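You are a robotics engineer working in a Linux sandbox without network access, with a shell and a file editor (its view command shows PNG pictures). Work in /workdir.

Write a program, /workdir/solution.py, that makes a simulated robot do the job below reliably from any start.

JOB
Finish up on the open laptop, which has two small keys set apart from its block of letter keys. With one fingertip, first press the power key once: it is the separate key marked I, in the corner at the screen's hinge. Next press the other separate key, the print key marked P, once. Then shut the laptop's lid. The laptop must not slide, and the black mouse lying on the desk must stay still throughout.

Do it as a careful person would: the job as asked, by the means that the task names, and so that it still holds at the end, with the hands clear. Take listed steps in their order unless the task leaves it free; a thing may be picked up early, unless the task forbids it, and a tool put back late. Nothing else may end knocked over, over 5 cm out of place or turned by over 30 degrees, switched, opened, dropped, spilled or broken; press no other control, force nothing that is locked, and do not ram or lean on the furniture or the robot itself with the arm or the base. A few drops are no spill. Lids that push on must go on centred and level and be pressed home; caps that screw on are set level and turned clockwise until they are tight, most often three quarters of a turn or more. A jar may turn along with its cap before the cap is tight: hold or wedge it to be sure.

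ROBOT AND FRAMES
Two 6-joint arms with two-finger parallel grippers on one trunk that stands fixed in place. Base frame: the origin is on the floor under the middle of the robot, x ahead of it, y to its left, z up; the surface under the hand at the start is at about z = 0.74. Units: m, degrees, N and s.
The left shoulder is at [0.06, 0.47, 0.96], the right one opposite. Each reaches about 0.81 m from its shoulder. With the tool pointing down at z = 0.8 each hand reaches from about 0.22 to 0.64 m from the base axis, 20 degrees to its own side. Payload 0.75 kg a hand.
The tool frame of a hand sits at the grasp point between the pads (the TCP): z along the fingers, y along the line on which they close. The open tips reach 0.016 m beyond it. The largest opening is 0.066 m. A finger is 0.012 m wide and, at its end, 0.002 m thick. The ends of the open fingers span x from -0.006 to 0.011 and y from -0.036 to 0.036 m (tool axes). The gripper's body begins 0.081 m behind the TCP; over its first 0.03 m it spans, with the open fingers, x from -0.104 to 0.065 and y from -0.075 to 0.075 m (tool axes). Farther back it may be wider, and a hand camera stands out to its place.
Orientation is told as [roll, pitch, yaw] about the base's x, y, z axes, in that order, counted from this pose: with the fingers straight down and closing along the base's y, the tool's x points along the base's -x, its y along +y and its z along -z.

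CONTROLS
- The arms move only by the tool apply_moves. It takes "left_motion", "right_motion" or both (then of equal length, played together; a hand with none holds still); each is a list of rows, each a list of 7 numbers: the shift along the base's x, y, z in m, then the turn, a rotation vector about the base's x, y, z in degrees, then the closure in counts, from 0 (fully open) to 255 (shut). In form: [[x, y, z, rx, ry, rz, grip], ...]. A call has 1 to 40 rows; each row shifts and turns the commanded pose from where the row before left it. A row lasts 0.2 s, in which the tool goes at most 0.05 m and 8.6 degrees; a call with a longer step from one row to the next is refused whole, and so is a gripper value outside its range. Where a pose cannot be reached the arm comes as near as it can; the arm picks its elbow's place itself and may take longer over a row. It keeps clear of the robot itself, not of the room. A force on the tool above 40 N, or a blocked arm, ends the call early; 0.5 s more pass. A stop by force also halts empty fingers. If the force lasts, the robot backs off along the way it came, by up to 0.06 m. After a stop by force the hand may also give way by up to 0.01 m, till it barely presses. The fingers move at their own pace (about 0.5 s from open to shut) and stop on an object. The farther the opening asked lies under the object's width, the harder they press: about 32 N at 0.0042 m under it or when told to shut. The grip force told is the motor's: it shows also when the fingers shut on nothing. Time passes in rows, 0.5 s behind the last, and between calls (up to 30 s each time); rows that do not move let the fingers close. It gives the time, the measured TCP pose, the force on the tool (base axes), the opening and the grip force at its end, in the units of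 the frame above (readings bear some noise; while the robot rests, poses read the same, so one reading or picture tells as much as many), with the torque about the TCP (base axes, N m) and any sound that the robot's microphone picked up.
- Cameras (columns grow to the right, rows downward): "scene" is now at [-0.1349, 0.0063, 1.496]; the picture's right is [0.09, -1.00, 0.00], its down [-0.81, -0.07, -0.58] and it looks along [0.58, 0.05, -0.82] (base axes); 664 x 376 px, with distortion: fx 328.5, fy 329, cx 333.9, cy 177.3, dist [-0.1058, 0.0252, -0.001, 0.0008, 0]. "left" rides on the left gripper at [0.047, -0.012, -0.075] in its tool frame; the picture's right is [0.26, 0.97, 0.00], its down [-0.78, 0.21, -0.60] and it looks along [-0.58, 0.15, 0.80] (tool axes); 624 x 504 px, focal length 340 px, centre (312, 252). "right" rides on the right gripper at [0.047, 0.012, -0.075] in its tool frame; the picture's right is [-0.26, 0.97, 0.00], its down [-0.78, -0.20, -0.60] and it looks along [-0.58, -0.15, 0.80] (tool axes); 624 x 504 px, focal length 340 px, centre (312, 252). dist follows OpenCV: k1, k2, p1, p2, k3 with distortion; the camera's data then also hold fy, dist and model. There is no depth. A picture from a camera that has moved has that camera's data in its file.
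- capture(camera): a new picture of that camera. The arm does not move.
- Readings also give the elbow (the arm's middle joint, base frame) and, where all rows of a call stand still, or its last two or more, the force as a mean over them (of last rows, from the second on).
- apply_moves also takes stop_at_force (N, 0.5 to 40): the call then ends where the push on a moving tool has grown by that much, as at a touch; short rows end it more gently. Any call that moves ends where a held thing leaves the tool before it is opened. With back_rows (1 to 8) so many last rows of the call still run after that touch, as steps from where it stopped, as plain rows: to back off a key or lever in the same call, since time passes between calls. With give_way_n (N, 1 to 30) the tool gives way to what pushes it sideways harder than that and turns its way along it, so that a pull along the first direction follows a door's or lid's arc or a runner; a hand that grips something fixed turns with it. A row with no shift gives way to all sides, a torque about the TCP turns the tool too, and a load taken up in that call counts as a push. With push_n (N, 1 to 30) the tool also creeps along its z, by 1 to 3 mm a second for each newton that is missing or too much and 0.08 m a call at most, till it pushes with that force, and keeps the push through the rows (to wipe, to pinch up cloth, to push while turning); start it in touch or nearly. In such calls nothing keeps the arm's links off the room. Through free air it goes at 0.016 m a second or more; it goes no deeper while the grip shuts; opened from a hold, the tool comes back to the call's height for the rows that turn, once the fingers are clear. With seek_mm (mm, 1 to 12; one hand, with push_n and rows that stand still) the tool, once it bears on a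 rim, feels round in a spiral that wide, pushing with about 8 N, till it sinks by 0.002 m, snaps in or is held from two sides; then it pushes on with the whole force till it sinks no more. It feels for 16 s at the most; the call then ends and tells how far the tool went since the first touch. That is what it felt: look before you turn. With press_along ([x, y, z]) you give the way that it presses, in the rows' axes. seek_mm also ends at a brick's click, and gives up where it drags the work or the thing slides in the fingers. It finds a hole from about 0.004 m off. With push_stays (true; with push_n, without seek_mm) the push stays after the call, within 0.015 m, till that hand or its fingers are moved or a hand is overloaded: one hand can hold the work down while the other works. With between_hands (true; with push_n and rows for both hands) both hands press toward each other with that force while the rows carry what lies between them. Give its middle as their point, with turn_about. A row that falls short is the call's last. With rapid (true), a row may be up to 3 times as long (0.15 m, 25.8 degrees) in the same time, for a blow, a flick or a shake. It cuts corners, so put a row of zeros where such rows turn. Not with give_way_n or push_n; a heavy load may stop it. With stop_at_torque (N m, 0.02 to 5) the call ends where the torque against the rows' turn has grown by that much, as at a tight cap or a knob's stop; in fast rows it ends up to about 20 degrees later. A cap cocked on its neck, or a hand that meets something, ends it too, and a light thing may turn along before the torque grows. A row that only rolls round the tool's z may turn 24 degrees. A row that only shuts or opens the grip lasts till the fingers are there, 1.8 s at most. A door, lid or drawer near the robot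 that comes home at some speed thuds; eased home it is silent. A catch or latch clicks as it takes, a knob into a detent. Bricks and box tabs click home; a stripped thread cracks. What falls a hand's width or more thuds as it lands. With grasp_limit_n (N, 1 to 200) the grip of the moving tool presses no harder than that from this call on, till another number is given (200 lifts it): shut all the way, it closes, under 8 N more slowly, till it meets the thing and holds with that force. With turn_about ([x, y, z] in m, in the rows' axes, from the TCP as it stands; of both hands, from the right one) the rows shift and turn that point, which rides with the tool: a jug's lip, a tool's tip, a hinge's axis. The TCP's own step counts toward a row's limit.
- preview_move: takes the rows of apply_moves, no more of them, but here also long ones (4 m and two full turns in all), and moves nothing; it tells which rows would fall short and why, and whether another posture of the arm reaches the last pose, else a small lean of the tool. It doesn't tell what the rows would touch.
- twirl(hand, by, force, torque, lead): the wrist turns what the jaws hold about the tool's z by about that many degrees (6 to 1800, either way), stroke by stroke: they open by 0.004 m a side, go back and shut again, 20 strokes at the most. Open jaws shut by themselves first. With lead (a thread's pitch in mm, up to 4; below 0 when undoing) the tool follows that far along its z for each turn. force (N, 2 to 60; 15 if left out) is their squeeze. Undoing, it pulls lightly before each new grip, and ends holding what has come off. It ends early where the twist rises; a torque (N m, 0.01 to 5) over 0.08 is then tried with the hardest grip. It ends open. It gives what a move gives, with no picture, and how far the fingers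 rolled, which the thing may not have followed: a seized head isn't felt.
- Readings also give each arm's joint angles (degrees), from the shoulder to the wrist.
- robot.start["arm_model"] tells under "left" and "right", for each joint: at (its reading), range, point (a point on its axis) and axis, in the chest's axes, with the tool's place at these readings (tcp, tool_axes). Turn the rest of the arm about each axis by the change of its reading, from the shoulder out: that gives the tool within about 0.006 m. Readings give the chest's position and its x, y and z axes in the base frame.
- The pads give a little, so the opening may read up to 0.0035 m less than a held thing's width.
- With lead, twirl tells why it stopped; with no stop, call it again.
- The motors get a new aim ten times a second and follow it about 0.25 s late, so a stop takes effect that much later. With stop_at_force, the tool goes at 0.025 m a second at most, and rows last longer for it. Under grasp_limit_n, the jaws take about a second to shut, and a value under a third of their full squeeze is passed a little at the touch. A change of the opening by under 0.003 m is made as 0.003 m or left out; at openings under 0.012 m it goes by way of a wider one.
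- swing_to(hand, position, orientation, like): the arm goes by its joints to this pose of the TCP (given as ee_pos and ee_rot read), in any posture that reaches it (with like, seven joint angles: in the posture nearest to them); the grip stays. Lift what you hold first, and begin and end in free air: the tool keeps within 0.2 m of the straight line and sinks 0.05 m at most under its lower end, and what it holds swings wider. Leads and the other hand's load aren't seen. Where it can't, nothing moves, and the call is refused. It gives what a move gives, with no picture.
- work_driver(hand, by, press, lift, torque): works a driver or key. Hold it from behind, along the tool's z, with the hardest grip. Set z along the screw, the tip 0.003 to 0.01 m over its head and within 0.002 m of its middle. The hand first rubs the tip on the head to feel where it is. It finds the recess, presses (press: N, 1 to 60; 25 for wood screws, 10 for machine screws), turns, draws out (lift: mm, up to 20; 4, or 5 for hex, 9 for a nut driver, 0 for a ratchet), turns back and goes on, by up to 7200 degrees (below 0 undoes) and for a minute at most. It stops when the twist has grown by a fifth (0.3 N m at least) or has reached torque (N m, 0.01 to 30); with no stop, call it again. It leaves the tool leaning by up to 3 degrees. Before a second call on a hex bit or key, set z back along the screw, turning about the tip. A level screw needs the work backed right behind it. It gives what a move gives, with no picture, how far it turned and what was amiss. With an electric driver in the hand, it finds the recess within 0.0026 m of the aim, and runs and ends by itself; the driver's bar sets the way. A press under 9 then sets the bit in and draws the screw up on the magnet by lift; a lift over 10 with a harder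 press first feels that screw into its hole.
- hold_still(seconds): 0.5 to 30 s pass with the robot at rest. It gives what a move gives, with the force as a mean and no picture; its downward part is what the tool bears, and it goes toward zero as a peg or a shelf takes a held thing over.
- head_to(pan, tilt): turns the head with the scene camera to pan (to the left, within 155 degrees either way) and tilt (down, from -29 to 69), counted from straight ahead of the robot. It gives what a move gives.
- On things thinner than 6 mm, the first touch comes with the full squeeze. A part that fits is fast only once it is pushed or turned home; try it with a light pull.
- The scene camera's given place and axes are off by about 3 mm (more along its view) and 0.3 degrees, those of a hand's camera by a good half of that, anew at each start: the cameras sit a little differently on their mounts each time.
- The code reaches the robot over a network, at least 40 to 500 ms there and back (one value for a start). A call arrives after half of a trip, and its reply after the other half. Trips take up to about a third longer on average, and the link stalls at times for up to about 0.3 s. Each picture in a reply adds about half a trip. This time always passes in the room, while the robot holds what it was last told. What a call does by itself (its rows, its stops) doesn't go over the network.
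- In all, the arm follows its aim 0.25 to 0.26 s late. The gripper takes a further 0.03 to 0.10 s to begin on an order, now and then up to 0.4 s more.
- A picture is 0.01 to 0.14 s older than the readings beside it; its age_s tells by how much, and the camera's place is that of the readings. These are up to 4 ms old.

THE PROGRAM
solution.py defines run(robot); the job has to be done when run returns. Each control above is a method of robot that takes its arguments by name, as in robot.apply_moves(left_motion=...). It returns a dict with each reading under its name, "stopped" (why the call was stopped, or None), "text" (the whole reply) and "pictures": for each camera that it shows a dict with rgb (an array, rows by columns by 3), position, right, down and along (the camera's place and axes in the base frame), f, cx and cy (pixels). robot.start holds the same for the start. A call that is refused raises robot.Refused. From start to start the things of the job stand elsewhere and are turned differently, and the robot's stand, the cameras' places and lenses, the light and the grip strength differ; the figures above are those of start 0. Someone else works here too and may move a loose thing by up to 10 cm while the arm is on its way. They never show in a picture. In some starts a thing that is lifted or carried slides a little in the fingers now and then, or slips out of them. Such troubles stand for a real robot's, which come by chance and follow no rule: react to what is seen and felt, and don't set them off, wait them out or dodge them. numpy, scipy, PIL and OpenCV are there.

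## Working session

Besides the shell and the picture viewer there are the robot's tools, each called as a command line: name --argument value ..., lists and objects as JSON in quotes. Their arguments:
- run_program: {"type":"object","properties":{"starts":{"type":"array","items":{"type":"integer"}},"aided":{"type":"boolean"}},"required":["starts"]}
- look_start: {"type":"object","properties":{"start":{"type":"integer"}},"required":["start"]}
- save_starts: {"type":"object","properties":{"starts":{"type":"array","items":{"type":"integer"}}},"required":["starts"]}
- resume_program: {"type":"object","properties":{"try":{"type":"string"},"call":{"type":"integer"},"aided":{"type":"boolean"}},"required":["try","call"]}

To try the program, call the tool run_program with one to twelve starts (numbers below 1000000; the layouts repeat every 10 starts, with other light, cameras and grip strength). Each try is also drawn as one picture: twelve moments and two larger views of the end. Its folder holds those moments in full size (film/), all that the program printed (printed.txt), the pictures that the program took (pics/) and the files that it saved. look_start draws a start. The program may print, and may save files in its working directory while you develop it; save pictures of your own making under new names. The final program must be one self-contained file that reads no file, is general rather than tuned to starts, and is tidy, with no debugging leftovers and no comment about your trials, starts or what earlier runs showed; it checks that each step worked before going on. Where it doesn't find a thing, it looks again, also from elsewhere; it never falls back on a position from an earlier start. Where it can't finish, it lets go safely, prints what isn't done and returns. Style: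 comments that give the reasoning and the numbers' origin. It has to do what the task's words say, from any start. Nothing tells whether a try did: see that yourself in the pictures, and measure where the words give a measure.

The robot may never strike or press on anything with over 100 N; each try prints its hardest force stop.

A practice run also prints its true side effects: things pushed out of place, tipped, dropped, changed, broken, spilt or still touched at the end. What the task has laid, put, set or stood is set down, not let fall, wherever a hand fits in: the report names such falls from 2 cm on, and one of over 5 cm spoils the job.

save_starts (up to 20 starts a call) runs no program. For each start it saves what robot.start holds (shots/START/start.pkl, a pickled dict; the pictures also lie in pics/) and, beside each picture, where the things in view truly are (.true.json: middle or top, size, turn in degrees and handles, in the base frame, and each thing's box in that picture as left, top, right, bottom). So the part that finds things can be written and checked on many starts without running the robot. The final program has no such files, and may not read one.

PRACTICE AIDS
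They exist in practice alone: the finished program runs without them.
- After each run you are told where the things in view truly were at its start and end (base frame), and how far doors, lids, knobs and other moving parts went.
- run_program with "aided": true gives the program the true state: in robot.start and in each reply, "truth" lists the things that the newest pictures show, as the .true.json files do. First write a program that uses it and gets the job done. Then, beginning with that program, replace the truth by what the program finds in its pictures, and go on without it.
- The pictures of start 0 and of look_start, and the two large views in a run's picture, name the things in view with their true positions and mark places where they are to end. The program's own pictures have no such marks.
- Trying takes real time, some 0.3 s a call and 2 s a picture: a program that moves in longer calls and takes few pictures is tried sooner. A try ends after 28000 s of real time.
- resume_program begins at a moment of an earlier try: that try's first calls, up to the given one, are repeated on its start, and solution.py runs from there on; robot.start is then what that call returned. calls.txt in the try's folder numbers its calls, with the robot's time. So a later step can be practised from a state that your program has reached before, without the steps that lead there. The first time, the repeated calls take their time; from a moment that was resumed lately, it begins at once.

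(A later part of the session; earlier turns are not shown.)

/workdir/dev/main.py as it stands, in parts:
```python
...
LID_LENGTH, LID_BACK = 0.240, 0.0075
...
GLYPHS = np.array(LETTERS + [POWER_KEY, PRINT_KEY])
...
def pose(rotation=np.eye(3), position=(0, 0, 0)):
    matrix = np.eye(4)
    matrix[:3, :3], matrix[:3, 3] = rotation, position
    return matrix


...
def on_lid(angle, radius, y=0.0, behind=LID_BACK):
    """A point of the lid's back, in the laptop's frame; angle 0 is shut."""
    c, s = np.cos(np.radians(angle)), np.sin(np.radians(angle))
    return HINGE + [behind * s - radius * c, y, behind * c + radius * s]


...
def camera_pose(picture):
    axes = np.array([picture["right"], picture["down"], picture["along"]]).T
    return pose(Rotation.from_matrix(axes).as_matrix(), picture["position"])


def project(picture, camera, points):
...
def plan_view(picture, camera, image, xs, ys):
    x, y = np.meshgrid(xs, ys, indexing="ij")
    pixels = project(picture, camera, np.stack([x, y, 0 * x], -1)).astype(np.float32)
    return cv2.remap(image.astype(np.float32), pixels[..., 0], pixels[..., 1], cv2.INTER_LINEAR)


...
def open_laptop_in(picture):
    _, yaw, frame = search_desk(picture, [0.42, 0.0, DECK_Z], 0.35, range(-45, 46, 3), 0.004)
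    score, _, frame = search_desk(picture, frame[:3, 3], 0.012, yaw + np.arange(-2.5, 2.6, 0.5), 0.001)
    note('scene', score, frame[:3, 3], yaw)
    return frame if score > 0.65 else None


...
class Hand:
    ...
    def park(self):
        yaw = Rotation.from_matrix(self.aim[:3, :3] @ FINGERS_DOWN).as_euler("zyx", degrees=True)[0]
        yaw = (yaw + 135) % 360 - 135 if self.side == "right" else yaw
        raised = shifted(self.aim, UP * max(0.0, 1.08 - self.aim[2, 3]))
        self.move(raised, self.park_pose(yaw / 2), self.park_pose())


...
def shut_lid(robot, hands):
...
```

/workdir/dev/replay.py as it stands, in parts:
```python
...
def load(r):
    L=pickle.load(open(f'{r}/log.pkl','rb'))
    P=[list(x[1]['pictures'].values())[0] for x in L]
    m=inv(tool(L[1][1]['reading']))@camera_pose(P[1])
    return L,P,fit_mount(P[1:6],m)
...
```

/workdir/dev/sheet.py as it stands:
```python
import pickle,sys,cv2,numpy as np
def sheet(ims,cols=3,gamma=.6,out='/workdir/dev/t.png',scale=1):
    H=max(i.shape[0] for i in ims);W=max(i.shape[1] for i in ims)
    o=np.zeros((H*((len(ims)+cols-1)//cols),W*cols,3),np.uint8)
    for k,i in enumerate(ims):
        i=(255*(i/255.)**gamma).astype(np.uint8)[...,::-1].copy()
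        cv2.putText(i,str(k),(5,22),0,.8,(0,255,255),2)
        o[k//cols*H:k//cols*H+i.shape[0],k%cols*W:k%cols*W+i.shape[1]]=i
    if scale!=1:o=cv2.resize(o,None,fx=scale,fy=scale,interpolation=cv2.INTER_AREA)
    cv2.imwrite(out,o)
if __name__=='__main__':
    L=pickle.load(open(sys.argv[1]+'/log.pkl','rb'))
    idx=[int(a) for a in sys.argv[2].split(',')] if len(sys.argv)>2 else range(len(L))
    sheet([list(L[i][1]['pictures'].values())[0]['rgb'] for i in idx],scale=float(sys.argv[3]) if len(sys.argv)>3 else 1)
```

View /workdir/start0/pics/000_scene.png

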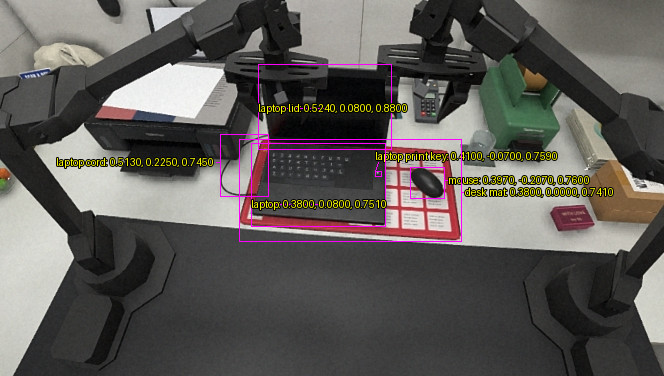

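```bash
cd /workdir && cat start0/pics/000_scene.json | head -50; cat shots/1/pics/000_scene.true.json 2>/dev/null | python -c "
import json,sys
d=json.load(sys.stdin)
for t in (d if isinstance(d,list) else d.get('things',d)): print(t)
"; cat dev/kin.py; ls runs/021_start1
```

```text
{"position": [-0.1349, 0.0063, 1.496], "right": [0.0869, -0.9962, 0.0], "down": [-0.8129, -0.0709, -0.578], "along": [0.5758, 0.0502, -0.816], "f": 328.5, "cx": 333.9, "cy": 177.3, "fy": 329.0, "dist": [-0.1058, 0.0252, -0.001, 0.0008, 0], "model": "radial", "age_s": 0.049}{'name': 'laptop power key', 'centre': [0.472, -0.07, 0.759], 'handles': [[0.472, -0.07, 0.762]], 'moves': 'slides', 'axis': [0.0, 0.0, -1.0], 'now': -0.0, 'shut_open': [0.0, 0.003]}
{'name': 'laptop print key', 'centre': [0.41, -0.07, 0.759], 'handles': [[0.41, -0.07, 0.762]], 'moves': 'slides', 'axis': [0.0, 0.0, -1.0], 'now': -0.0, 'shut_open': [0.0, 0.003]}
{'name': 'laptop lid', 'centre': [0.524, 0.08, 0.88], 'handles': [[0.545, 0.08, 0.998]], 'moves': 'turns', 'axis': [0.0, 1.0, 0.0], 'pivot': [0.499, 0.08, 0.764], 'now': 100.2, 'shut_open': [0.0, 105.0], 'box': [238, 165, 351, 236]}
{'name': 'mouse', 'centre': [0.467, -0.17, 0.76], 'size': [0.062, 0.103, 0.034], 'yaw': 19.0, 'tilt': 0, 'foot_top_z': [0.743, 0.777], 'box': [360, 231, 392, 251]}
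{'name': 'desk mat', 'centre': [0.38, 0.0, 0.741], 'size': [0.57, 0.295, 0.002], 'yaw': -90.0, 'tilt': 0, 'foot_top_z': [0.74, 0.743], 'box': [218, 226, 430, 320]}
{'name': 'laptop', 'centre': [0.38, 0.08, 0.751], 'size': [0.344, 0.244, 0.016], 'yaw': -90.0, 'tilt': 0, 'foot_top_z': [0.742, 0.759], 'box': [230, 232, 359, 311]}
import pickle,numpy as np
from scipy.spatial.transform import Rotation as Ro
from scipy.optimize import least_squares
d=pickle.load(open('/workdir/shots/0/start.pkl','rb'))
R0=np.diag([-1.,1,-1])
def fk(side,q):
    m=d['arm_model'][side]
    R=np.eye(3);t=np.zeros(3);pts=[]
    for a,p,ax,qq in zip(m['at'],m['point'],m['axis'],q):
        p=np.array(p);ax=np.array(ax)
        pts.append(R@p+t+[0,0,.96])
        if np.linalg.norm(ax)<.1: continue
        r=Ro.from_rotvec(ax/np.linalg.norm(ax)*np.radians(qq-a)).as_matrix()
        t=R@(p-r@p)+t;R=R@r
    return R@np.array(m['tcp'])+t+[0,0,.96],R@np.array(m['tool_axes']).T,pts
def ik(side,p,R,q0=None):
    m=d['arm_model'][side]
    idx=[0,1,3,4,5,6]
    q0=np.array(m['at'] if q0 is None else q0,float)
    lo=np.array(m['range'])[idx,0];hi=np.array(m['range'])[idx,1]
    def f(x):
        q=q0.copy();q[idx]=x
        pp,RR,_=fk(side,q)
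        return np.r_[(pp-p)*1000,Ro.from_matrix(RR@R.T).as_rotvec()*200]
    s=least_squares(f,np.clip(q0[idx],lo+1e-3,hi-1e-3),bounds=(lo,hi))
    q=q0.copy();q[idx]=s.x
    return q,np.linalg.norm(s.fun)
def rpy(r,p,y): return Ro.from_euler('xyz',[r,p,y],degrees=True).as_matrix()@R0
if __name__=='__main__':
    np.set_printoptions(precision=3,suppress=True,linewidth=150)
    for key in ([.472,-.07,.762],[.522,-.07,.762],[.472,-.02,.762],[.41,-.12,.762]):
      for yaw in (0,90,135,160,180):
        for rx,ry in((12,-22),(-12,-22)):
            R=Ro.from_euler('xy',[rx,ry],degrees=True).as_matrix()@rpy(0,0,yaw)
            q,e=ik('right',np.array(key)-R@[0,0,.016],R,[45,0,0,90,0,60,45-yaw])
            print(key,yaw,rx,ry,q.round(0),round(e,1))
calls.txt
film
film.png
log.pkl
notes.txt
pics
printed.txt
solution.py
```

```bash
cd /workdir && cat > dev/exp22.py <<'EOF'

def run(robot):
    hands = left, right = Hand(robot, "left"), Hand(robot, "right")
    for hand in hands:
        hand.park()
    shut_lid(robot, hands)
EOF
cat dev/main.py dev/exp22.py dev/wrap.py > solution.py; python - <<'EOF'
import json,glob
for s in range(10):
    d=json.load(open(f'/workdir/shots/{s}/pics/000_scene.true.json'))
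    d=d if isinstance(d,list) else d.get('things',d)
    print(s,[(t['name'],t['centre']) for t in d if t['name'] in('laptop','mouse')])
EOF
```

```text
0 [('mouse', [0.397, -0.207, 0.76]), ('laptop', [0.38, 0.08, 0.751])]
1 [('mouse', [0.467, -0.17, 0.76]), ('laptop', [0.38, 0.08, 0.751])]
2 [('mouse', [0.464, -0.258, 0.76]), ('laptop', [0.38, 0.03, 0.751])]
3 [('mouse', [0.319, -0.184, 0.76]), ('laptop', [0.38, 0.08, 0.751])]
4 [('mouse', [0.501, -0.194, 0.76]), ('laptop', [0.43, 0.08, 0.751])]
5 [('mouse', [0.334, -0.213, 0.76]), ('laptop', [0.38, 0.08, 0.751])]
6 [('mouse', [0.351, -0.281, 0.76]), ('laptop', [0.38, 0.03, 0.751])]
7 [('mouse', [0.327, -0.163, 0.76]), ('laptop', [0.38, 0.08, 0.751])]
8 [('mouse', [0.335, -0.16, 0.76]), ('laptop', [0.38, 0.13, 0.751])]
9 [('mouse', [0.482, -0.222, 0.76]), ('laptop', [0.38, 0.08, 0.751])]
```

run_program --starts '[1,3,4]' --aided true

```text
start 1: the program ran to its end; ended at 48 s after 37 calls; force stops 0; side effects: none; picture: runs/022_start1/film.png
truly, at the start (base frame, m): laptop power key middle [0.472, -0.07, 0.759], slid to -0.0 (shut 0.0, open 0.003); laptop print key middle [0.41, -0.07, 0.759], slid to -0.0 (shut 0.0, open 0.003); laptop lid middle [0.524, 0.08, 0.88], turned to 100.2 degrees (shut 0.0, open 105.0); mouse middle [0.467, -0.17, 0.76], turned 19.0 degrees; desk mat middle [0.38, 0.0, 0.741], turned -90.0 degrees; laptop middle [0.38, 0.08, 0.751], turned -90.0 degrees
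truly, at the end (base frame, m): laptop power key middle [0.471, -0.071, 0.759], slid to -0.0 (shut 0.0, open 0.003); laptop lid middle [0.379, 0.079, 0.767], turned to -0.0 degrees (shut 0.0, open 105.0); mouse middle [0.467, -0.17, 0.76], turned 20.0 degrees; newspaper middle [0.56, 0.52, 0.896], its own corners [[0.436, 0.712, 0.896], [0.429, 0.332, 0.896], [0.684, 0.328, 0.897], [0.691, 0.708, 0.897]], 100% lying open; brush water cup middle [0.515, -0.365, 0.781], turned 0.0 degrees
truly, parts that move: laptop power key slides from 0 (shut) to 3 (open) mm: -0 at the start, -0 to -0 on the way, -0 at the end; laptop print key slides from 0 (shut) to 3 (open) mm: -0 at the start, -0 to -0 on the way, -0 at the end; laptop lid turns from 0 (shut) to 105 (open) degrees: 100.2 at the start, -0 to 100.2 on the way, -0 at the end; scanner lid turns from 0 (shut) to 70 (open) degrees: -0 at the start, -0 to -0 on the way, -0 at the end; printer output tray slides from 0 (shut) to 85 (open) mm: 75 at the start, 75 to 75 on the way, 75 at the end

start 3: the program ran to its end; ended at 56 s after 41 calls; force stops 0; side effects: none; picture: runs/022_start3/film.png
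truly, at the start (base frame, m): laptop power key middle [0.472, -0.07, 0.759], slid to -0.0 (shut 0.0, open 0.003); laptop print key middle [0.41, -0.07, 0.759], slid to -0.0 (shut 0.0, open 0.003); laptop lid middle [0.524, 0.08, 0.88], turned to 100.1 degrees (shut 0.0, open 105.0); mouse middle [0.319, -0.184, 0.76], turned 131.0 degrees; laptop middle [0.38, 0.08, 0.751], turned -90.0 degrees; desk mat middle [0.38, 0.0, 0.741], turned -90.0 degrees; laptop cord middle [0.513, 0.225, 0.745]
truly, at the end (base frame, m): laptop power key middle [0.472, -0.07, 0.759], slid to -0.0 (shut 0.0, open 0.003); laptop lid middle [0.38, 0.08, 0.767], turned to -0.0 degrees (shut 0.0, open 105.0); mouse middle [0.32, -0.185, 0.76], turned 131.0 degrees; newspaper middle [0.56, 0.52, 0.896], its own corners [[0.436, 0.712, 0.896], [0.429, 0.332, 0.896], [0.684, 0.328, 0.897], [0.691, 0.708, 0.897]], 100% lying open; brush water cup middle [0.515, -0.365, 0.781], turned 0.0 degrees
truly, parts that move: laptop power key slides from 0 (shut) to 3 (open) mm: -0 at the start, -0 to -0 on the way, -0 at the end; laptop print key slides from 0 (shut) to 3 (open) mm: -0 at the start, -0 to -0 on the way, -0 at the end; laptop lid turns from 0 (shut) to 105 (open) degrees: 100.1 at the start, -0 to 100.1 on the way, -0 at the end; scanner lid turns from 0 (shut) to 70 (open) degrees: -0 at the start, -0 to -0 on the way, -0 at the end; printer output tray slides from 0 (shut) to 85 (open) mm: 75 at the start, 75 to 75 on the way, 75 at the end

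start 4: the program ran to its end; ended at 48 s after 37 calls; force stops 0; side effects: none; picture: runs/022_start4/film.png
truly, at the start (base frame, m): laptop power key middle [0.522, -0.07, 0.759], slid to -0.0 (shut 0.0, open 0.003); laptop print key middle [0.46, -0.07, 0.759], slid to -0.0 (shut 0.0, open 0.003); laptop lid middle [0.574, 0.08, 0.88], turned to 100.2 degrees (shut 0.0, open 105.0); mouse middle [0.501, -0.194, 0.76], turned 63.0 degrees; laptop middle [0.43, 0.08, 0.751], turned -90.0 degrees; desk mat middle [0.43, 0.0, 0.741], turned -90.0 degrees
truly, at the end (base frame, m): laptop lid middle [0.43, 0.078, 0.767], turned to -0.0 degrees (shut 0.0, open 105.0); mouse middle [0.5, -0.197, 0.76], turned 63.0 degrees
truly, parts that move: laptop power key slides from 0 (shut) to 3 (open) mm: -0 at the start, -0 to -0 on the way, -0 at the end; laptop print key slides from 0 (shut) to 3 (open) mm: -0 at the start, -0 to -0 on the way, -0 at the end; laptop lid turns from 0 (shut) to 105 (open) degrees: 100.2 at the start, -0 to 102.6 on the way, -0 at the end; scanner lid turns from 0 (shut) to 70 (open) degrees: -0 at the start, -0 to -0 on the way, -0 at the end; printer output tray slides from 0 (shut) to 85 (open) mm: 75 at the start, 75 to 75 on the way, 75 at the end; card reader cancel key slides from 0 (shut) to 3 (open) mm: -0 at the start, -0 to -0 on the way, -0 at the end
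```

```bash
cd /workdir && for d in runs/022_*; do echo == $d; cat $d/notes.txt; cat $d/printed.txt; done
```

```text
== runs/022_start1
  #0 scene keys 0.00 0.00 lid 100.20 None [0.467, -0.17, 0.76]
scene 0.87 [0.4 0.1 0.8] 0
lean 15 0.10
  #1 left keys 0.00 0.00 lid 100.20 [0.38, 0.08, 0.751] [0.467, -0.17, 0.76]
lid from hand 97.70 0.43 lag [-0.8  4.4  5.4]
  #2 left keys 0.00 0.00 lid 100.20 [0.38, 0.08, 0.751] [0.467, -0.17, 0.76]
start 106.47 lag [-1.1  4.4  5.5]
  #3 scene keys 0.00 0.00 lid 87.90 [0.38, 0.08, 0.751] [0.467, -0.171, 0.76]
arc 88.47 r 186.55 90.82 lag [  1.1   4.8 -16.5] [19.6, -11.2, -0.1]
  #4 scene keys 0.00 0.00 lid 70.40 [0.38, 0.08, 0.751] [0.467, -0.171, 0.76]
arc 70.47 r 192.32 71.94 lag [  2.3   5.2 -11.1] [19.1, -10.8, 0.3]
  #5 scene keys 0.00 0.00 lid 52.20 [0.38, 0.08, 0.751] [0.467, -0.171, 0.76]
arc 52.47 r 197.36 53.67 lag [ 2.5  5.5 -6.6] [15.7, -11.0, 0.2]
  #6 scene keys 0.00 0.00 lid 36.40 [0.379, 0.08, 0.751] [0.467, -0.171, 0.76]
arc 36.47 r 204.05 38.13 lag [ 0.3  5.4 -0.8] [10.8, -8.5, 2.0]
  #7 scene keys 0.00 0.00 lid 22.70 [0.379, 0.08, 0.751] [0.467, -0.171, 0.76]
arc 20.47 r 208.77 24.57 lag [-0.2  4.   8.7] [1.4, -0.2, 8.1]
  #8 scene keys 0.00 0.00 lid 6.70 [0.379, 0.08, 0.751] [0.467, -0.171, 0.76]
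arc 4.47 r 207.22 8.76 lag [-0.7  2.9  8.7] [1.5, -1.9, 6.9]
  #9 scene keys 0.00 0.00 lid 5.90 [0.38, 0.08, 0.751] [0.467, -0.171, 0.76]
home 3.10 6.80 20.96
  #10 scene keys 0.00 0.00 lid 4.90 [0.38, 0.08, 0.751] [0.467, -0.171, 0.76]
home 3.40 6.90 17.56
  #11 scene keys 0.00 0.00 lid 3.80 [0.38, 0.08, 0.751] [0.467, -0.171, 0.76]
home 3.90 7.90 13.66
  #12 scene keys 0.00 0.00 lid 2.90 [0.38, 0.08, 0.751] [0.467, -0.171, 0.76]
home 3.40 7.60 10.26
  #13 scene keys 0.00 0.00 lid 2.00 [0.38, 0.08, 0.751] [0.467, -0.171, 0.76]
home 3.10 6.50 7.10
  #14 scene keys 0.00 0.00 lid 1.10 [0.38, 0.08, 0.751] [0.467, -0.171, 0.76]
home 3.10 7.20 4.00
  #15 scene keys 0.00 0.00 lid 0.10 [0.38, 0.08, 0.751] [0.467, -0.171, 0.76]
home 3.50 7.00 0.43
  #16 scene keys 0.00 0.00 lid -0.00 [0.38, 0.08, 0.75] [0.467, -0.171, 0.759]
home 0.60 15.70 -0.10
  #17 scene keys 0.00 0.00 lid -0.00 None [0.467, -0.17, 0.76]
== runs/022_start3
  #0 scene keys 0.00 0.00 lid 100.10 None [0.319, -0.184, 0.76]
scene 0.90 [0.4 0.1 0.8] 0
lean 15 0.10
  #1 left keys 0.00 0.00 lid 100.10 [0.38, 0.08, 0.751] [0.319, -0.184, 0.76]
lid from hand 98.90 0.37 lag [-0.8  2.1  5.1]
  #2 left keys 0.00 0.00 lid 100.10 [0.38, 0.08, 0.751] [0.319, -0.184, 0.76]
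start 107.82 lag [-1.2  4.4  4.3]
  #3 scene keys 0.00 0.00 lid 90.30 [0.38, 0.08, 0.751] [0.319, -0.184, 0.76]
arc 89.82 r 186.55 92.32 lag [  1.3   4.7 -16.5] [22.1, -11.8, -0.2]
  #4 scene keys 0.00 0.00 lid 71.80 [0.379, 0.08, 0.751] [0.319, -0.184, 0.76]
arc 71.82 r 193.48 73.57 lag [  2.6   4.9 -10. ] [17.1, -10.6, 0.2]
  #5 scene keys 0.00 0.00 lid 53.10 [0.379, 0.08, 0.751] [0.319, -0.184, 0.76]
arc 53.82 r 198.75 54.97 lag [ 1.3  4.2 -5.9] [15.3, -10.3, 1.5]
  #6 scene keys 0.00 0.00 lid 37.70 [0.379, 0.08, 0.751] [0.319, -0.184, 0.76]
arc 37.82 r 203.91 39.43 lag [ 0.3  4.4 -1. ] [10.7, -8.6, 1.3]
  #7 scene keys 0.00 0.00 lid 24.00 [0.379, 0.08, 0.751] [0.319, -0.184, 0.76]
arc 21.82 r 207.61 25.70 lag [0.7 2.7 7.4] [3.0, -0.8, 7.2]
  #8 scene keys 0.00 0.00 lid 8.00 [0.379, 0.08, 0.751] [0.319, -0.184, 0.76]
arc 5.82 r 206.88 10.04 lag [-0.2  2.1  8.4] [2.3, -2.2, 6.9]
  #9 scene keys 0.00 0.00 lid 6.80 [0.379, 0.08, 0.751] [0.319, -0.184, 0.76]
home 4.50 6.10 23.99
  #10 scene keys 0.00 0.00 lid 6.00 [0.379, 0.08, 0.751] [0.319, -0.184, 0.76]
home 2.60 6.20 21.39
  #11 scene keys 0.00 0.00 lid 4.90 [0.379, 0.08, 0.751] [0.319, -0.184, 0.76]
home 3.80 7.30 17.65
  #12 scene keys 0.00 0.00 lid 4.10 [0.379, 0.08, 0.751] [0.319, -0.184, 0.76]
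home 2.90 6.70 14.75
  #13 scene keys 0.00 0.00 lid 3.10 [0.379, 0.08, 0.751] [0.319, -0.184, 0.76]
home 3.60 6.50 11.09
  #14 scene keys 0.00 0.00 lid 2.30 [0.379, 0.08, 0.751] [0.319, -0.184, 0.76]
home 2.80 7.30 8.29
  #15 scene keys 0.00 0.00 lid 1.20 [0.379, 0.08, 0.751] [0.319, -0.184, 0.76]
home 3.90 6.80 4.39
  #16 scene keys 0.00 0.00 lid 0.50 [0.379, 0.08, 0.751] [0.319, -0.184, 0.76]
home 2.70 6.20 1.69
  #17 scene keys 0.00 0.00 lid -0.00 [0.379, 0.08, 0.75] [0.319, -0.184, 0.76]
home 1.60 13.50 0.15
  #18 scene keys 0.00 0.00 lid -0.00 [0.379, 0.08, 0.75] [0.319, -0.185, 0.759]
home 0.30 18.00 -0.09
  #19 scene keys 0.00 0.00 lid -0.00 None [0.32, -0.185, 0.76]
== runs/022_start4
  #0 scene keys 0.00 0.00 lid 100.20 None [0.501, -0.194, 0.76]
scene 0.89 [0.4 0.1 0.8] 0
lean 25 0.10
  #1 left keys 0.00 0.00 lid 100.20 [0.43, 0.08, 0.751] [0.501, -0.194, 0.76]
lid from hand 106.50 0.08 lag [-0.5  1.9  4.9]
  #2 left keys 0.00 0.00 lid 102.60 [0.43, 0.08, 0.751] [0.501, -0.195, 0.76]
start 116.33 lag [-3.   5.3  0.1]
  #3 scene keys 0.00 0.00 lid 92.50 [0.429, 0.079, 0.751] [0.498, -0.196, 0.76]
arc 96.33 r 181.33 99.71 lag [  0.7   6.6 -21.8] [22.8, -9.8, -0.2]
  #4 scene keys 0.00 0.00 lid 75.40 [0.429, 0.079, 0.751] [0.498, -0.196, 0.76]
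arc 76.33 r 187.53 78.37 lag [  3.6   5.7 -15.4] [19.5, -8.9, -3.8]
  #5 scene keys 0.00 0.00 lid 56.80 [0.429, 0.079, 0.751] [0.498, -0.197, 0.76]
arc 58.33 r 196.16 59.57 lag [ 2.3  4.4 -7.7] [13.7, -8.4, -3.4]
  #6 scene keys 0.00 0.00 lid 38.70 [0.429, 0.079, 0.751] [0.499, -0.197, 0.76]
arc 40.33 r 201.04 41.07 lag [ 0.3  5.4 -4.9] [12.8, -9.6, -1.2]
  #7 scene keys 0.00 0.00 lid 24.10 [0.429, 0.079, 0.751] [0.499, -0.197, 0.76]
arc 22.33 r 208.16 26.17 lag [0.2 4.3 7.7] [3.1, -1.8, 7.0]
  #8 scene keys 0.00 0.00 lid 6.20 [0.429, 0.079, 0.751] [0.499, -0.197, 0.76]
arc 4.33 r 206.82 8.17 lag [-0.6  4.5  7.1] [2.8, -1.9, 7.2]
  #9 scene keys 0.00 0.00 lid 5.00 [0.429, 0.079, 0.75] [0.499, -0.197, 0.76]
home 4.00 5.40 17.77
  #10 scene keys 0.00 0.00 lid 4.20 [0.429, 0.079, 0.751] [0.499, -0.197, 0.76]
home 3.10 6.50 14.67
  #11 scene keys 0.00 0.00 lid 3.40 [0.429, 0.079, 0.751] [0.499, -0.197, 0.76]
home 2.80 6.50 11.93
  #12 scene keys 0.00 0.00 lid 2.40 [0.429, 0.079, 0.751] [0.499, -0.197, 0.76]
home 3.50 6.60 8.49
  #13 scene keys 0.00 0.00 lid 1.60 [0.429, 0.079, 0.751] [0.499, -0.197, 0.76]
home 2.70 6.50 5.73
  #14 scene keys 0.00 0.00 lid 0.40 [0.429, 0.079, 0.751] [0.499, -0.197, 0.76]
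home 4.20 5.80 1.47
  #15 scene keys 0.00 0.00 lid -0.00 [0.429, 0.079, 0.75] [0.499, -0.197, 0.76]
home 1.70 9.40 -0.18
  #16 scene keys 0.00 0.00 lid -0.00 [0.429, 0.078, 0.75] [0.499, -0.197, 0.759]
home 0.40 16.00 -0.51
  #17 scene keys 0.00 0.00 lid -0.00 None [0.5, -0.197, 0.76]
```

View /workdir/runs/022_start4/film.png

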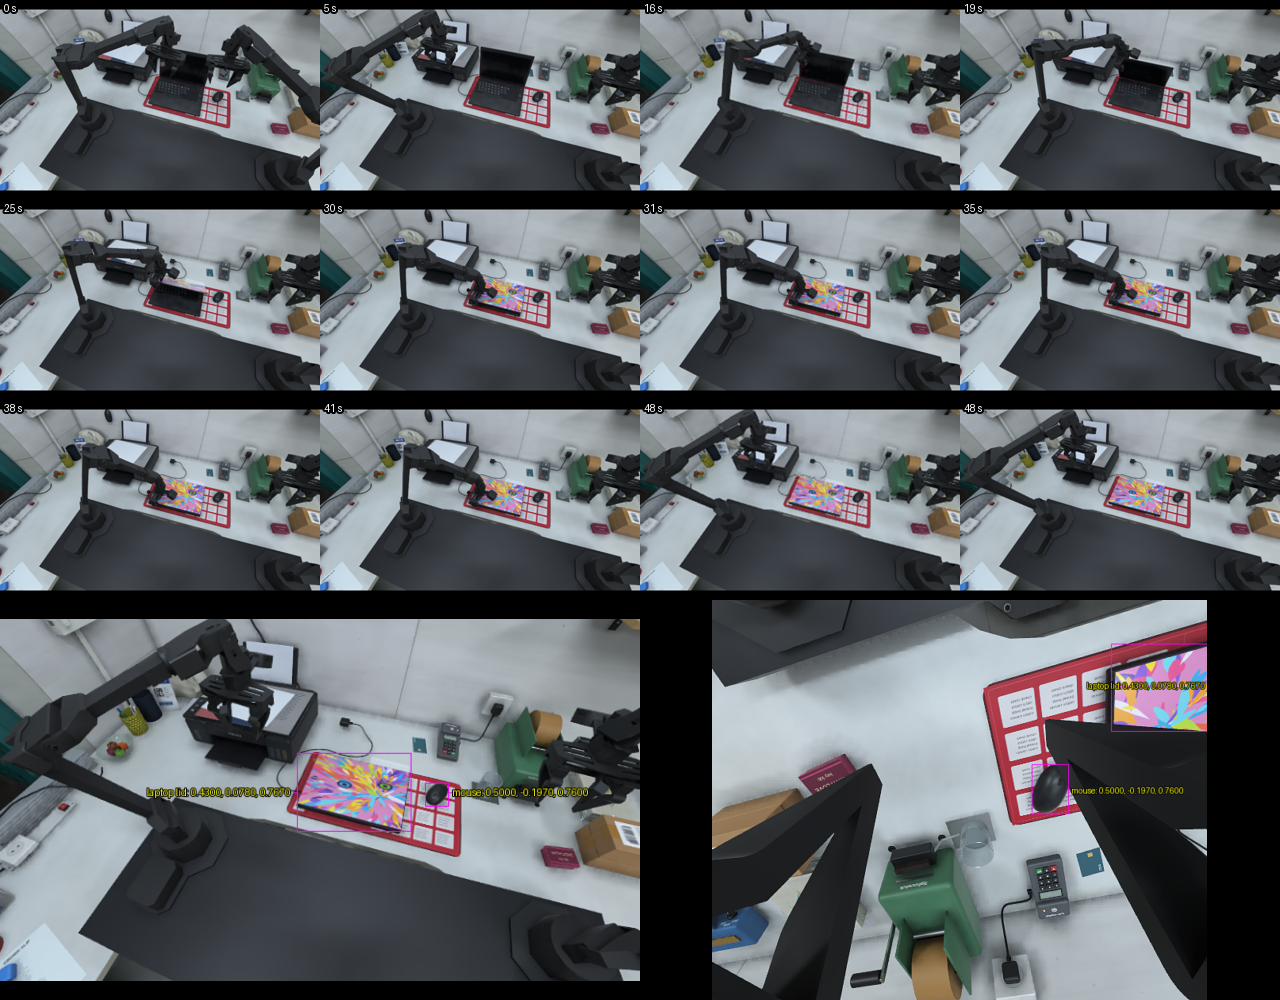

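```bash
cd /workdir && python - <<'EOF'
import pickle,sys
sys.path.insert(0,'dev')
from sheet import sheet
ims=[]
for k in (1,2):
  for s in (1,3,4):
    L=pickle.load(open(f'runs/022_start{s}/log.pkl','rb'))
    ims.append(list(L[k][1]['pictures'].values())[0]['rgb'])
sheet(ims,scale=0.85)
EOF
```

```text
(no output)
```

View /workdir/dev/t.png

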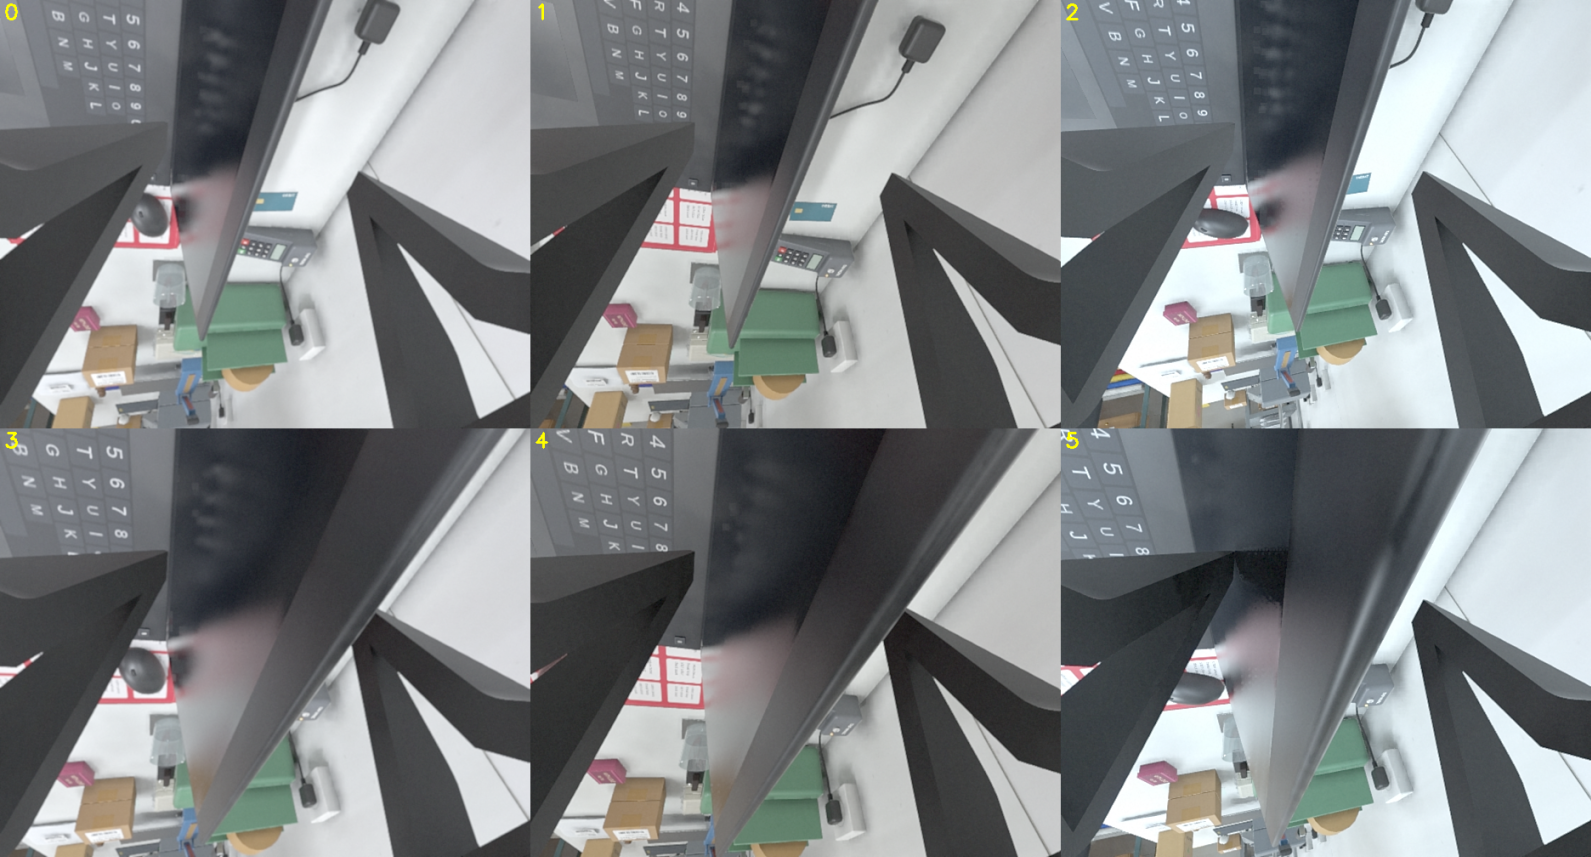

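```bash
cd /workdir && cat > dev/o.py <<'EOF'
import pickle,sys
sys.path.insert(0,'dev')
from sheet import sheet
def note(*a): print(*a)
exec(open('dev/main.py').read())
np.set_printoptions(precision=2,suppress=True,linewidth=170)
ims=[]
for s in (1,3,4):
    L=pickle.load(open(f'runs/022_start{s}/log.pkl','rb'))
    laptop=open_laptop_in(L[0][1]['pictures']['scene'])
    p=L[1][1]['pictures']['left']; im=p['rgb'].copy()
    cam=inv(laptop)@camera_pose(p)
    print(cam[:3,3])
    ys=0.10-np.linspace(-0.03,0.12,60)
    for a in (92,96,100,104,108):
        for u in project(p,cam,[on_lid(a,LID_LENGTH,y) for y in ys]): cv2.circle(im,tuple(u.astype(int)),1,(255,0,0) if a!=100 else (0,255,0),-1)
    for u in project(p,cam,GLYPHS): cv2.circle(im,tuple(u.astype(int)),2,(255,255,0),-1)
    ims.append(im)
sheet(ims,gamma=0.8)
EOF
python dev/o.py
```

```text
scene 0.87494683 [0.38 0.08 0.76] 0
[0.12 0.17 0.35]
scene 0.89533836 [0.38 0.08 0.76] 0
[0.12 0.17 0.35]
scene 0.89033026 [0.43 0.08 0.76] 0
[0.11 0.18 0.34]
```

View /workdir/dev/t.png

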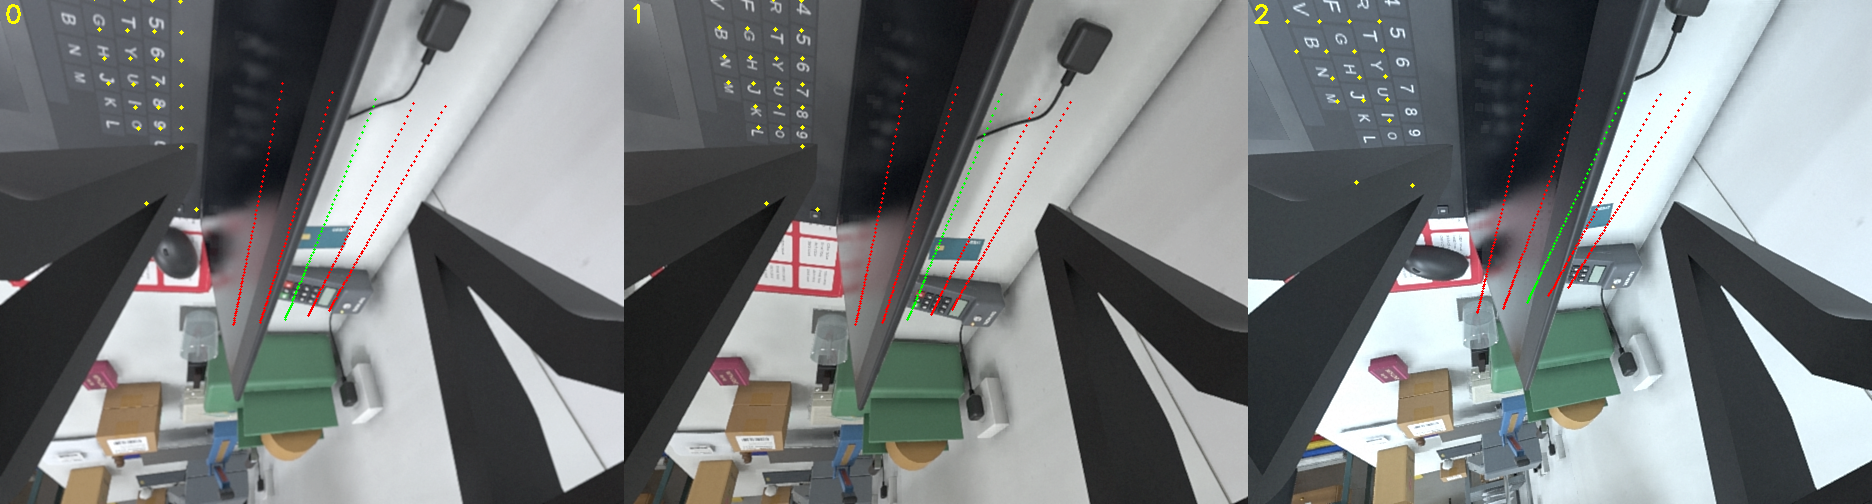

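```bash
cd /workdir && cat > dev/creep.py <<'EOF'
"""sub-pixel displacement of the mat's right part (with the mouse) between scene pictures of a run"""
import pickle,sys,re
def note(*a): pass
exec(open('/workdir/dev/main.py').read())
np.set_printoptions(precision=1,suppress=True,linewidth=170)
def creep(run,every=False):
    L=[r['pictures']['scene'] for c,r in pickle.load(open(run+'/log.pkl','rb')) if c=='scene']
    laptop=open_laptop_in(L[0])
    my=laptop[1,3]; 
    cell=0.001
    xs=np.arange(-0.16,0.16,cell)+laptop[0,3]; ys=np.arange(-0.33,my-0.20,cell)
    def plan(p):
        im=plan_view(p,inv(pose(position=[0,0,0.743]))@camera_pose(p),np.log(p['rgb'].mean(2)+20.),xs,ys)
        return cv2.GaussianBlur(im,(0,0),1.5)-cv2.GaussianBlur(im,(0,0),12)
    a=plan(L[0]); out=[]
    for p in (L[1:] if every else L[-1:]):
        W=np.eye(2,3,dtype=np.float32)
        try:
            cc,W=cv2.findTransformECC(a,plan(p),W,cv2.MOTION_EUCLIDEAN,(3,100,1e-6),None,1)
        except cv2.error: out.append('fail'); continue
        def d(x,y):
            u=np.array([(y-ys[0])/cell,(x-xs[0])/cell]); v=W[:,:2]@u+W[:,2]-u; return v[::-1]
        out.append(f"mouse{d(laptop[0,3],-0.21)} rot {np.degrees(-W[1,0]):.2f} cc {cc:.2f}")
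    return out
if __name__=='__main__':
    every=sys.argv[1]=='-a'
    for r in sys.argv[1+every:]:
        print(r,*creep(r,every),sep='\n  ' if every else ' ')
EOF
python dev/creep.py -a runs/022_start*
```

```text
runs/022_start1
  mouse[-0.1 -0.3] rot -0.08 cc 0.99
  mouse[-0.1 -0.2] rot -0.06 cc 0.99
  mouse[-0.1 -0.2] rot -0.04 cc 0.99
  mouse[-0.2 -0.2] rot -0.04 cc 0.99
  mouse[-0.  -0.2] rot -0.01 cc 1.00
  mouse[-0.  -0.2] rot -0.02 cc 0.99
  mouse[ 0.  -0.1] rot 0.00 cc 0.99
  mouse[-0.  -0.1] rot -0.01 cc 1.00
  mouse[-0.  -0.1] rot -0.00 cc 0.99
  mouse[ 0.  -0.1] rot -0.01 cc 0.99
  mouse[-0.1 -0.1] rot -0.03 cc 1.00
  mouse[-0.  -0.1] rot -0.02 cc 1.00
  mouse[ 0.  -0.1] rot -0.01 cc 1.00
  mouse[-0.1 -0.1] rot 0.00 cc 0.99
  mouse[-0.3 -0.2] rot 0.07 cc 0.99
runs/022_start3
  mouse[-0.   0.1] rot -0.02 cc 1.00
  mouse[-0.5  0.1] rot 0.02 cc 1.00
  mouse[-0.2 -0.1] rot 0.09 cc 1.00
  mouse[-0.3 -0. ] rot 0.10 cc 1.00
  mouse[-0.2 -0. ] rot 0.10 cc 1.00
  mouse[-0.1 -0.1] rot 0.10 cc 1.00
  mouse[-0.2 -0. ] rot 0.09 cc 1.00
  mouse[-0.1 -0. ] rot 0.09 cc 1.00
  mouse[-0.1 -0.1] rot 0.09 cc 1.00
  mouse[-0.1 -0. ] rot 0.10 cc 1.00
  mouse[-0.1 -0. ] rot 0.09 cc 1.00
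  mouse[-0. -0.] rot 0.09 cc 1.00
  mouse[-0. -0.] rot 0.09 cc 1.00
  mouse[-0. -0.] rot 0.09 cc 1.00
  mouse[ 0.  -0.1] rot 0.09 cc 1.00
  mouse[ 0.1 -0.2] rot 0.11 cc 1.00
  mouse[ 0.5 -0.3] rot 0.11 cc 1.00
runs/022_start4
  mouse[-1.9 -0.6] rot -0.29 cc 0.99
  mouse[-2.2 -0.5] rot -0.31 cc 0.99
  mouse[-2.3 -1. ] rot -0.39 cc 0.98
  mouse[-2.1 -1.3] rot -0.42 cc 0.98
  mouse[-1.5 -1.5] rot -0.39 cc 0.98
  mouse[-1.6 -1.5] rot -0.38 cc 0.97
  mouse[-1.5 -1.5] rot -0.38 cc 0.97
  mouse[-1.6 -1.5] rot -0.40 cc 0.97
  mouse[-1.5 -1.5] rot -0.38 cc 0.97
  mouse[-1.5 -1.6] rot -0.40 cc 0.97
  mouse[-1.5 -1.5] rot -0.40 cc 0.97
  mouse[-1.5 -1.5] rot -0.39 cc 0.98
  mouse[-1.4 -1.4] rot -0.36 cc 0.98
  mouse[-1.4 -1.5] rot -0.35 cc 0.98
  mouse[-1.1 -1.6] rot -0.32 cc 0.98
```

```bash
cd /workdir && grep -h heard runs/0[012]*/notes.txt | sed 's/call [0-9]*//' | sed 's/[0-9.]\+ s/T s/g' | sort | uniq -c | sort -rn | head -20; python - <<'EOF'
import pickle
L=pickle.load(open('runs/013_start1/log.pkl','rb'))
print(L[12][1]['text']); print('-----'); print(L[12][1]['reading']['text'])
print(L[12][1].keys())
EOF
grep -E "AIM|clicks|DOWN|glow" runs/013_start1/notes.txt | head -60
```

```text
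    519     heard: click 
     54     heard: click, click 
      2     heard: click, click, click 
taken
-----
time: 26.7
left_ee_pos: [0.2397, 0.3103, 1.1225]
left_ee_rot: [-0.3, 0.3, 0.2]
left_wrist_force: [4.2, -3.7, 1.0]
left_moment: [0.08, 0.05, 0.01]
left_gripper_width: 0.0659
left_finger_force: 0.1
left_joint angles: [41.3, -21.2, 0.0, 99.5, 0.5, 101.8, 41.5]
left_elbow: [0.02, 0.505, 1.2608]
right_ee_pos: [0.4581, -0.0391, 0.794]
right_ee_rot: [-11.8, 23.7, -165.4]
right_wrist_force: [-11.4, -13.1, 2.8]
right_moment: [0.24, -0.11, -0.02]
right_gripper_width: 0.0659
right_finger_force: 0.1
right_joint angles: [48.2, 43.1, 0.0, 80.5, -5.4, 30.4, -144.9]
right_elbow: [0.2261, -0.285, 1.139]
right joints allow a turn about the tool's z of: [320.0, -30.0]
chest position: [-0.0001, -0.0001, 0.9599]
chest axes: [[1.0, 0.0, 0.0], [0.0, 1.0, 0.0], [0.0, 0.0, 1.0]]
head pan, tilt: [-3.3, 39.8]
dict_keys(['stopped', 'text', 'taken', 'truth', 'pictures', 'reading'])
tip [  23.4 -159.4  268.8] change [  4.1  -3.6 -10.4] glow 0 rot [-2.5  0.9 -2.2] F [-9.7, -14.9, -4.9]
tip [  54.6 -140.1  148.1] change [-0.5  2.1  0.5] glow 0 rot [0.4 0.1 0.4] F [1.6, 2.6, 5.7]
tip [  80.3 -149.8   77.9] change [ 0.4  1.7 -0.3] glow -1.05 rot [0.5 0.2 0.6] F [2.3, 3.2, 5.7]
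tip [  89.8 -151.3   42.8] change [0.1 0.7 0.1] glow -0.99 rot [-0.1  0.8  0.7] F [-12.2, -11.6, 3.4]
tip [  95.4 -146.9   30.2] change [0.2 0.1 0. ] glow -0.96 rot [-0.1  0.9  0.7] F [-11.1, -11.0, 4.5]
tip [  96.3 -145.9   21.8] change [0.3 0.  0.2] glow -0.94 rot [-0.1  0.9  0.8] F [-10.8, -12.4, 4.1]
tip [  94.3 -148.1    7.3] change [-0.  0. -0.] glow -0.96 rot [-0.9  1.7  0.9] F [-11.4, -13.1, 2.8]
AIM [1.5 1.  0. ] 4.32
tip [  93.8 -148.8   -1. ] change [0. 0. 0.] glow 1.01 rot [-1.1  2.   1.1] F [-2.5, -1.3, 6.4]
DOWN [ 1.8  1.2 -4. ]
clicks down 1 more 0
tip [  97.5 -144.3   18.5] change [-0.6  0.5 -0. ] glow 1.01 rot [0.2 0.7 1. ] F [-0.6, 1.4, -8.9]
clicks all 1
tip [  99.8 -143.1   99. ] change [-0.3 -0.7  0.3] glow 0.89 rot [0.2 0.7 0.8] F [-0.9, 0.3, -8.6]
tip [  23.  -150.1   88. ] change [ 1.2 -2.3 -0.8] glow 0 rot [0.5 0.1 0.8] F [11.9, 15.2, -4.6]
tip [  31.3 -142.3   68.9] change [-0.1  0.2  0.2] glow 0 rot [ 2.3 -1.3  1.1] F [1.0, 1.3, 5.3]
tip [  32.9 -146.7   30.8] change [ 0.3  0.4 -0.1] glow 0 rot [ 2.4 -1.3  1.2] F [1.3, 2.8, 5.7]
tip [  33.2 -147.2   21.4] change [ 0.2 -0.4  1. ] glow 0 rot [ 2.1 -1.2  1.2] F [0.6, 1.0, 5.9]
tip [  31.1 -151.6    7.3] change [ 0.  -0.3  0. ] glow 0 rot [ 0.9 -0.3  1.1] F [-3.4, -3.1, 3.7]
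AIM [ 0.  -2.6  0. ] 4.25
tip [  29.9 -153.4   -1.1] change [ 0.2 -0.   0.4] glow 0 rot [-0.1 -0.   1.4] F [-6.0, -10.7, 8.0]
DOWN [-0.4 -3.4 -4.1]
clicks down 1 more 0
tip [  33.7 -147.    19.2] change [-0.7  0.9 -1.6] glow 0 rot [ 2.  -0.9  1.1] F [-0.3, -0.4, -8.4]
clicks all 1
tip [  35.6 -143.8   98.1] change [-0.9 -0.5  0.4] glow 0 rot [ 2.2 -1.5  0.7] F [0.8, -0.8, -9.1]
tip [  78.9 -146.3   99.2] change [-0.5  1.6  0.1] glow 0.87 rot [ 3.7 -2.3  0.9] F [-10.8, -11.3, 2.2]
tip [  94.1 -147.8   47.7] change [ 0.7  0.8 -0.1] glow 0.93 rot [ 3.9 -2.3  1.1] F [-9.0, -8.9, 4.5]
tip [  94.7 -147.3   30.6] change [-0.4 -0.1  0.5] glow 0.97 rot [ 3.9 -2.2  1.1] F [-8.5, -9.6, 4.4]
tip [  96.  -147.3   21.6] change [ 0.7  0.1 -0.3] glow 1.00 rot [ 3.7 -2.   1.2] F [-10.8, -11.6, 4.6]
tip [  94.5 -149.1    8.3] change [-0.1  0.2 -0.4] glow 1.00 rot [ 3.  -1.3  1.3] F [-4.8, -5.4, 5.8]
AIM [ 1.5 -0.3  0. ] 5.33
tip [  92.4 -151.5   -0.8] change [ 0.  -0.3  0.3] glow -0.93 rot [ 2.4 -0.6  1. ] F [-2.0, -1.0, 6.7]
DOWN [ 0.4 -1.5 -3.8]
clicks down 1 more 0
tip [  96.9 -146.5   21. ] change [-0.6  0.3 -0.2] glow -0.90 rot [ 4.  -2.1  1. ] F [7.0, 7.5, -6.5]
clicks all 1
tip [ 100.6 -143.7   97. ] change [-0.3 -0.2 -0.1] glow -0.97 rot [ 3.9 -2.1  0.8] F [0.1, -0.6, -8.0]
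tip [  21.8 -149.8   89.3] change [ 0.7 -2.  -0.5] glow 0 rot [ 4.  -3.   0.7] F [10.4, 14.1, -3.9]
tip [  31.1 -144.1   68.3] change [ 0.   0.3 -0. ] glow 0 rot [ 5.8 -4.4  1. ] F [-0.1, 1.4, 6.0]
tip [  32.9 -145.6   30.8] change [0.5 0.1 0.3] glow 0 rot [ 5.8 -4.4  1. ] F [1.8, 3.7, 6.1]
tip [  33.5 -146.    21.2] change [ 0.1  0.1 -0.3] glow 0 rot [ 6.  -4.3  1.1] F [0.2, 3.2, 5.1]
tip [  32.1 -151.6    6.9] change [ 0.1 -0.6  0.9] glow 0 rot [ 4.5 -3.4  1.3] F [-1.6, -1.2, 5.4]
AIM [ 1.  -2.6  0. ] 3.93
tip [  30.9 -153.6   -2.4] change [ 0.5  0.2 -1. ] glow 0 rot [ 4.  -3.   1.6] F [-3.4, -4.7, 8.5]
DOWN [ 0.6 -3.6 -5.4]
clicks down 2 more 0
tip [  34.5 -147.4   22.4] change [-1.   0.2  0.8] glow 0 rot [ 6.  -4.1  1. ] F [2.9, 4.8, -9.1]
clicks all 2
tip [  35.5 -146.3  100. ] change [-0.9  0.  -0.6] glow 0 rot [ 5.8 -4.1  0.9] F [0.1, -0.8, -8.8]
```

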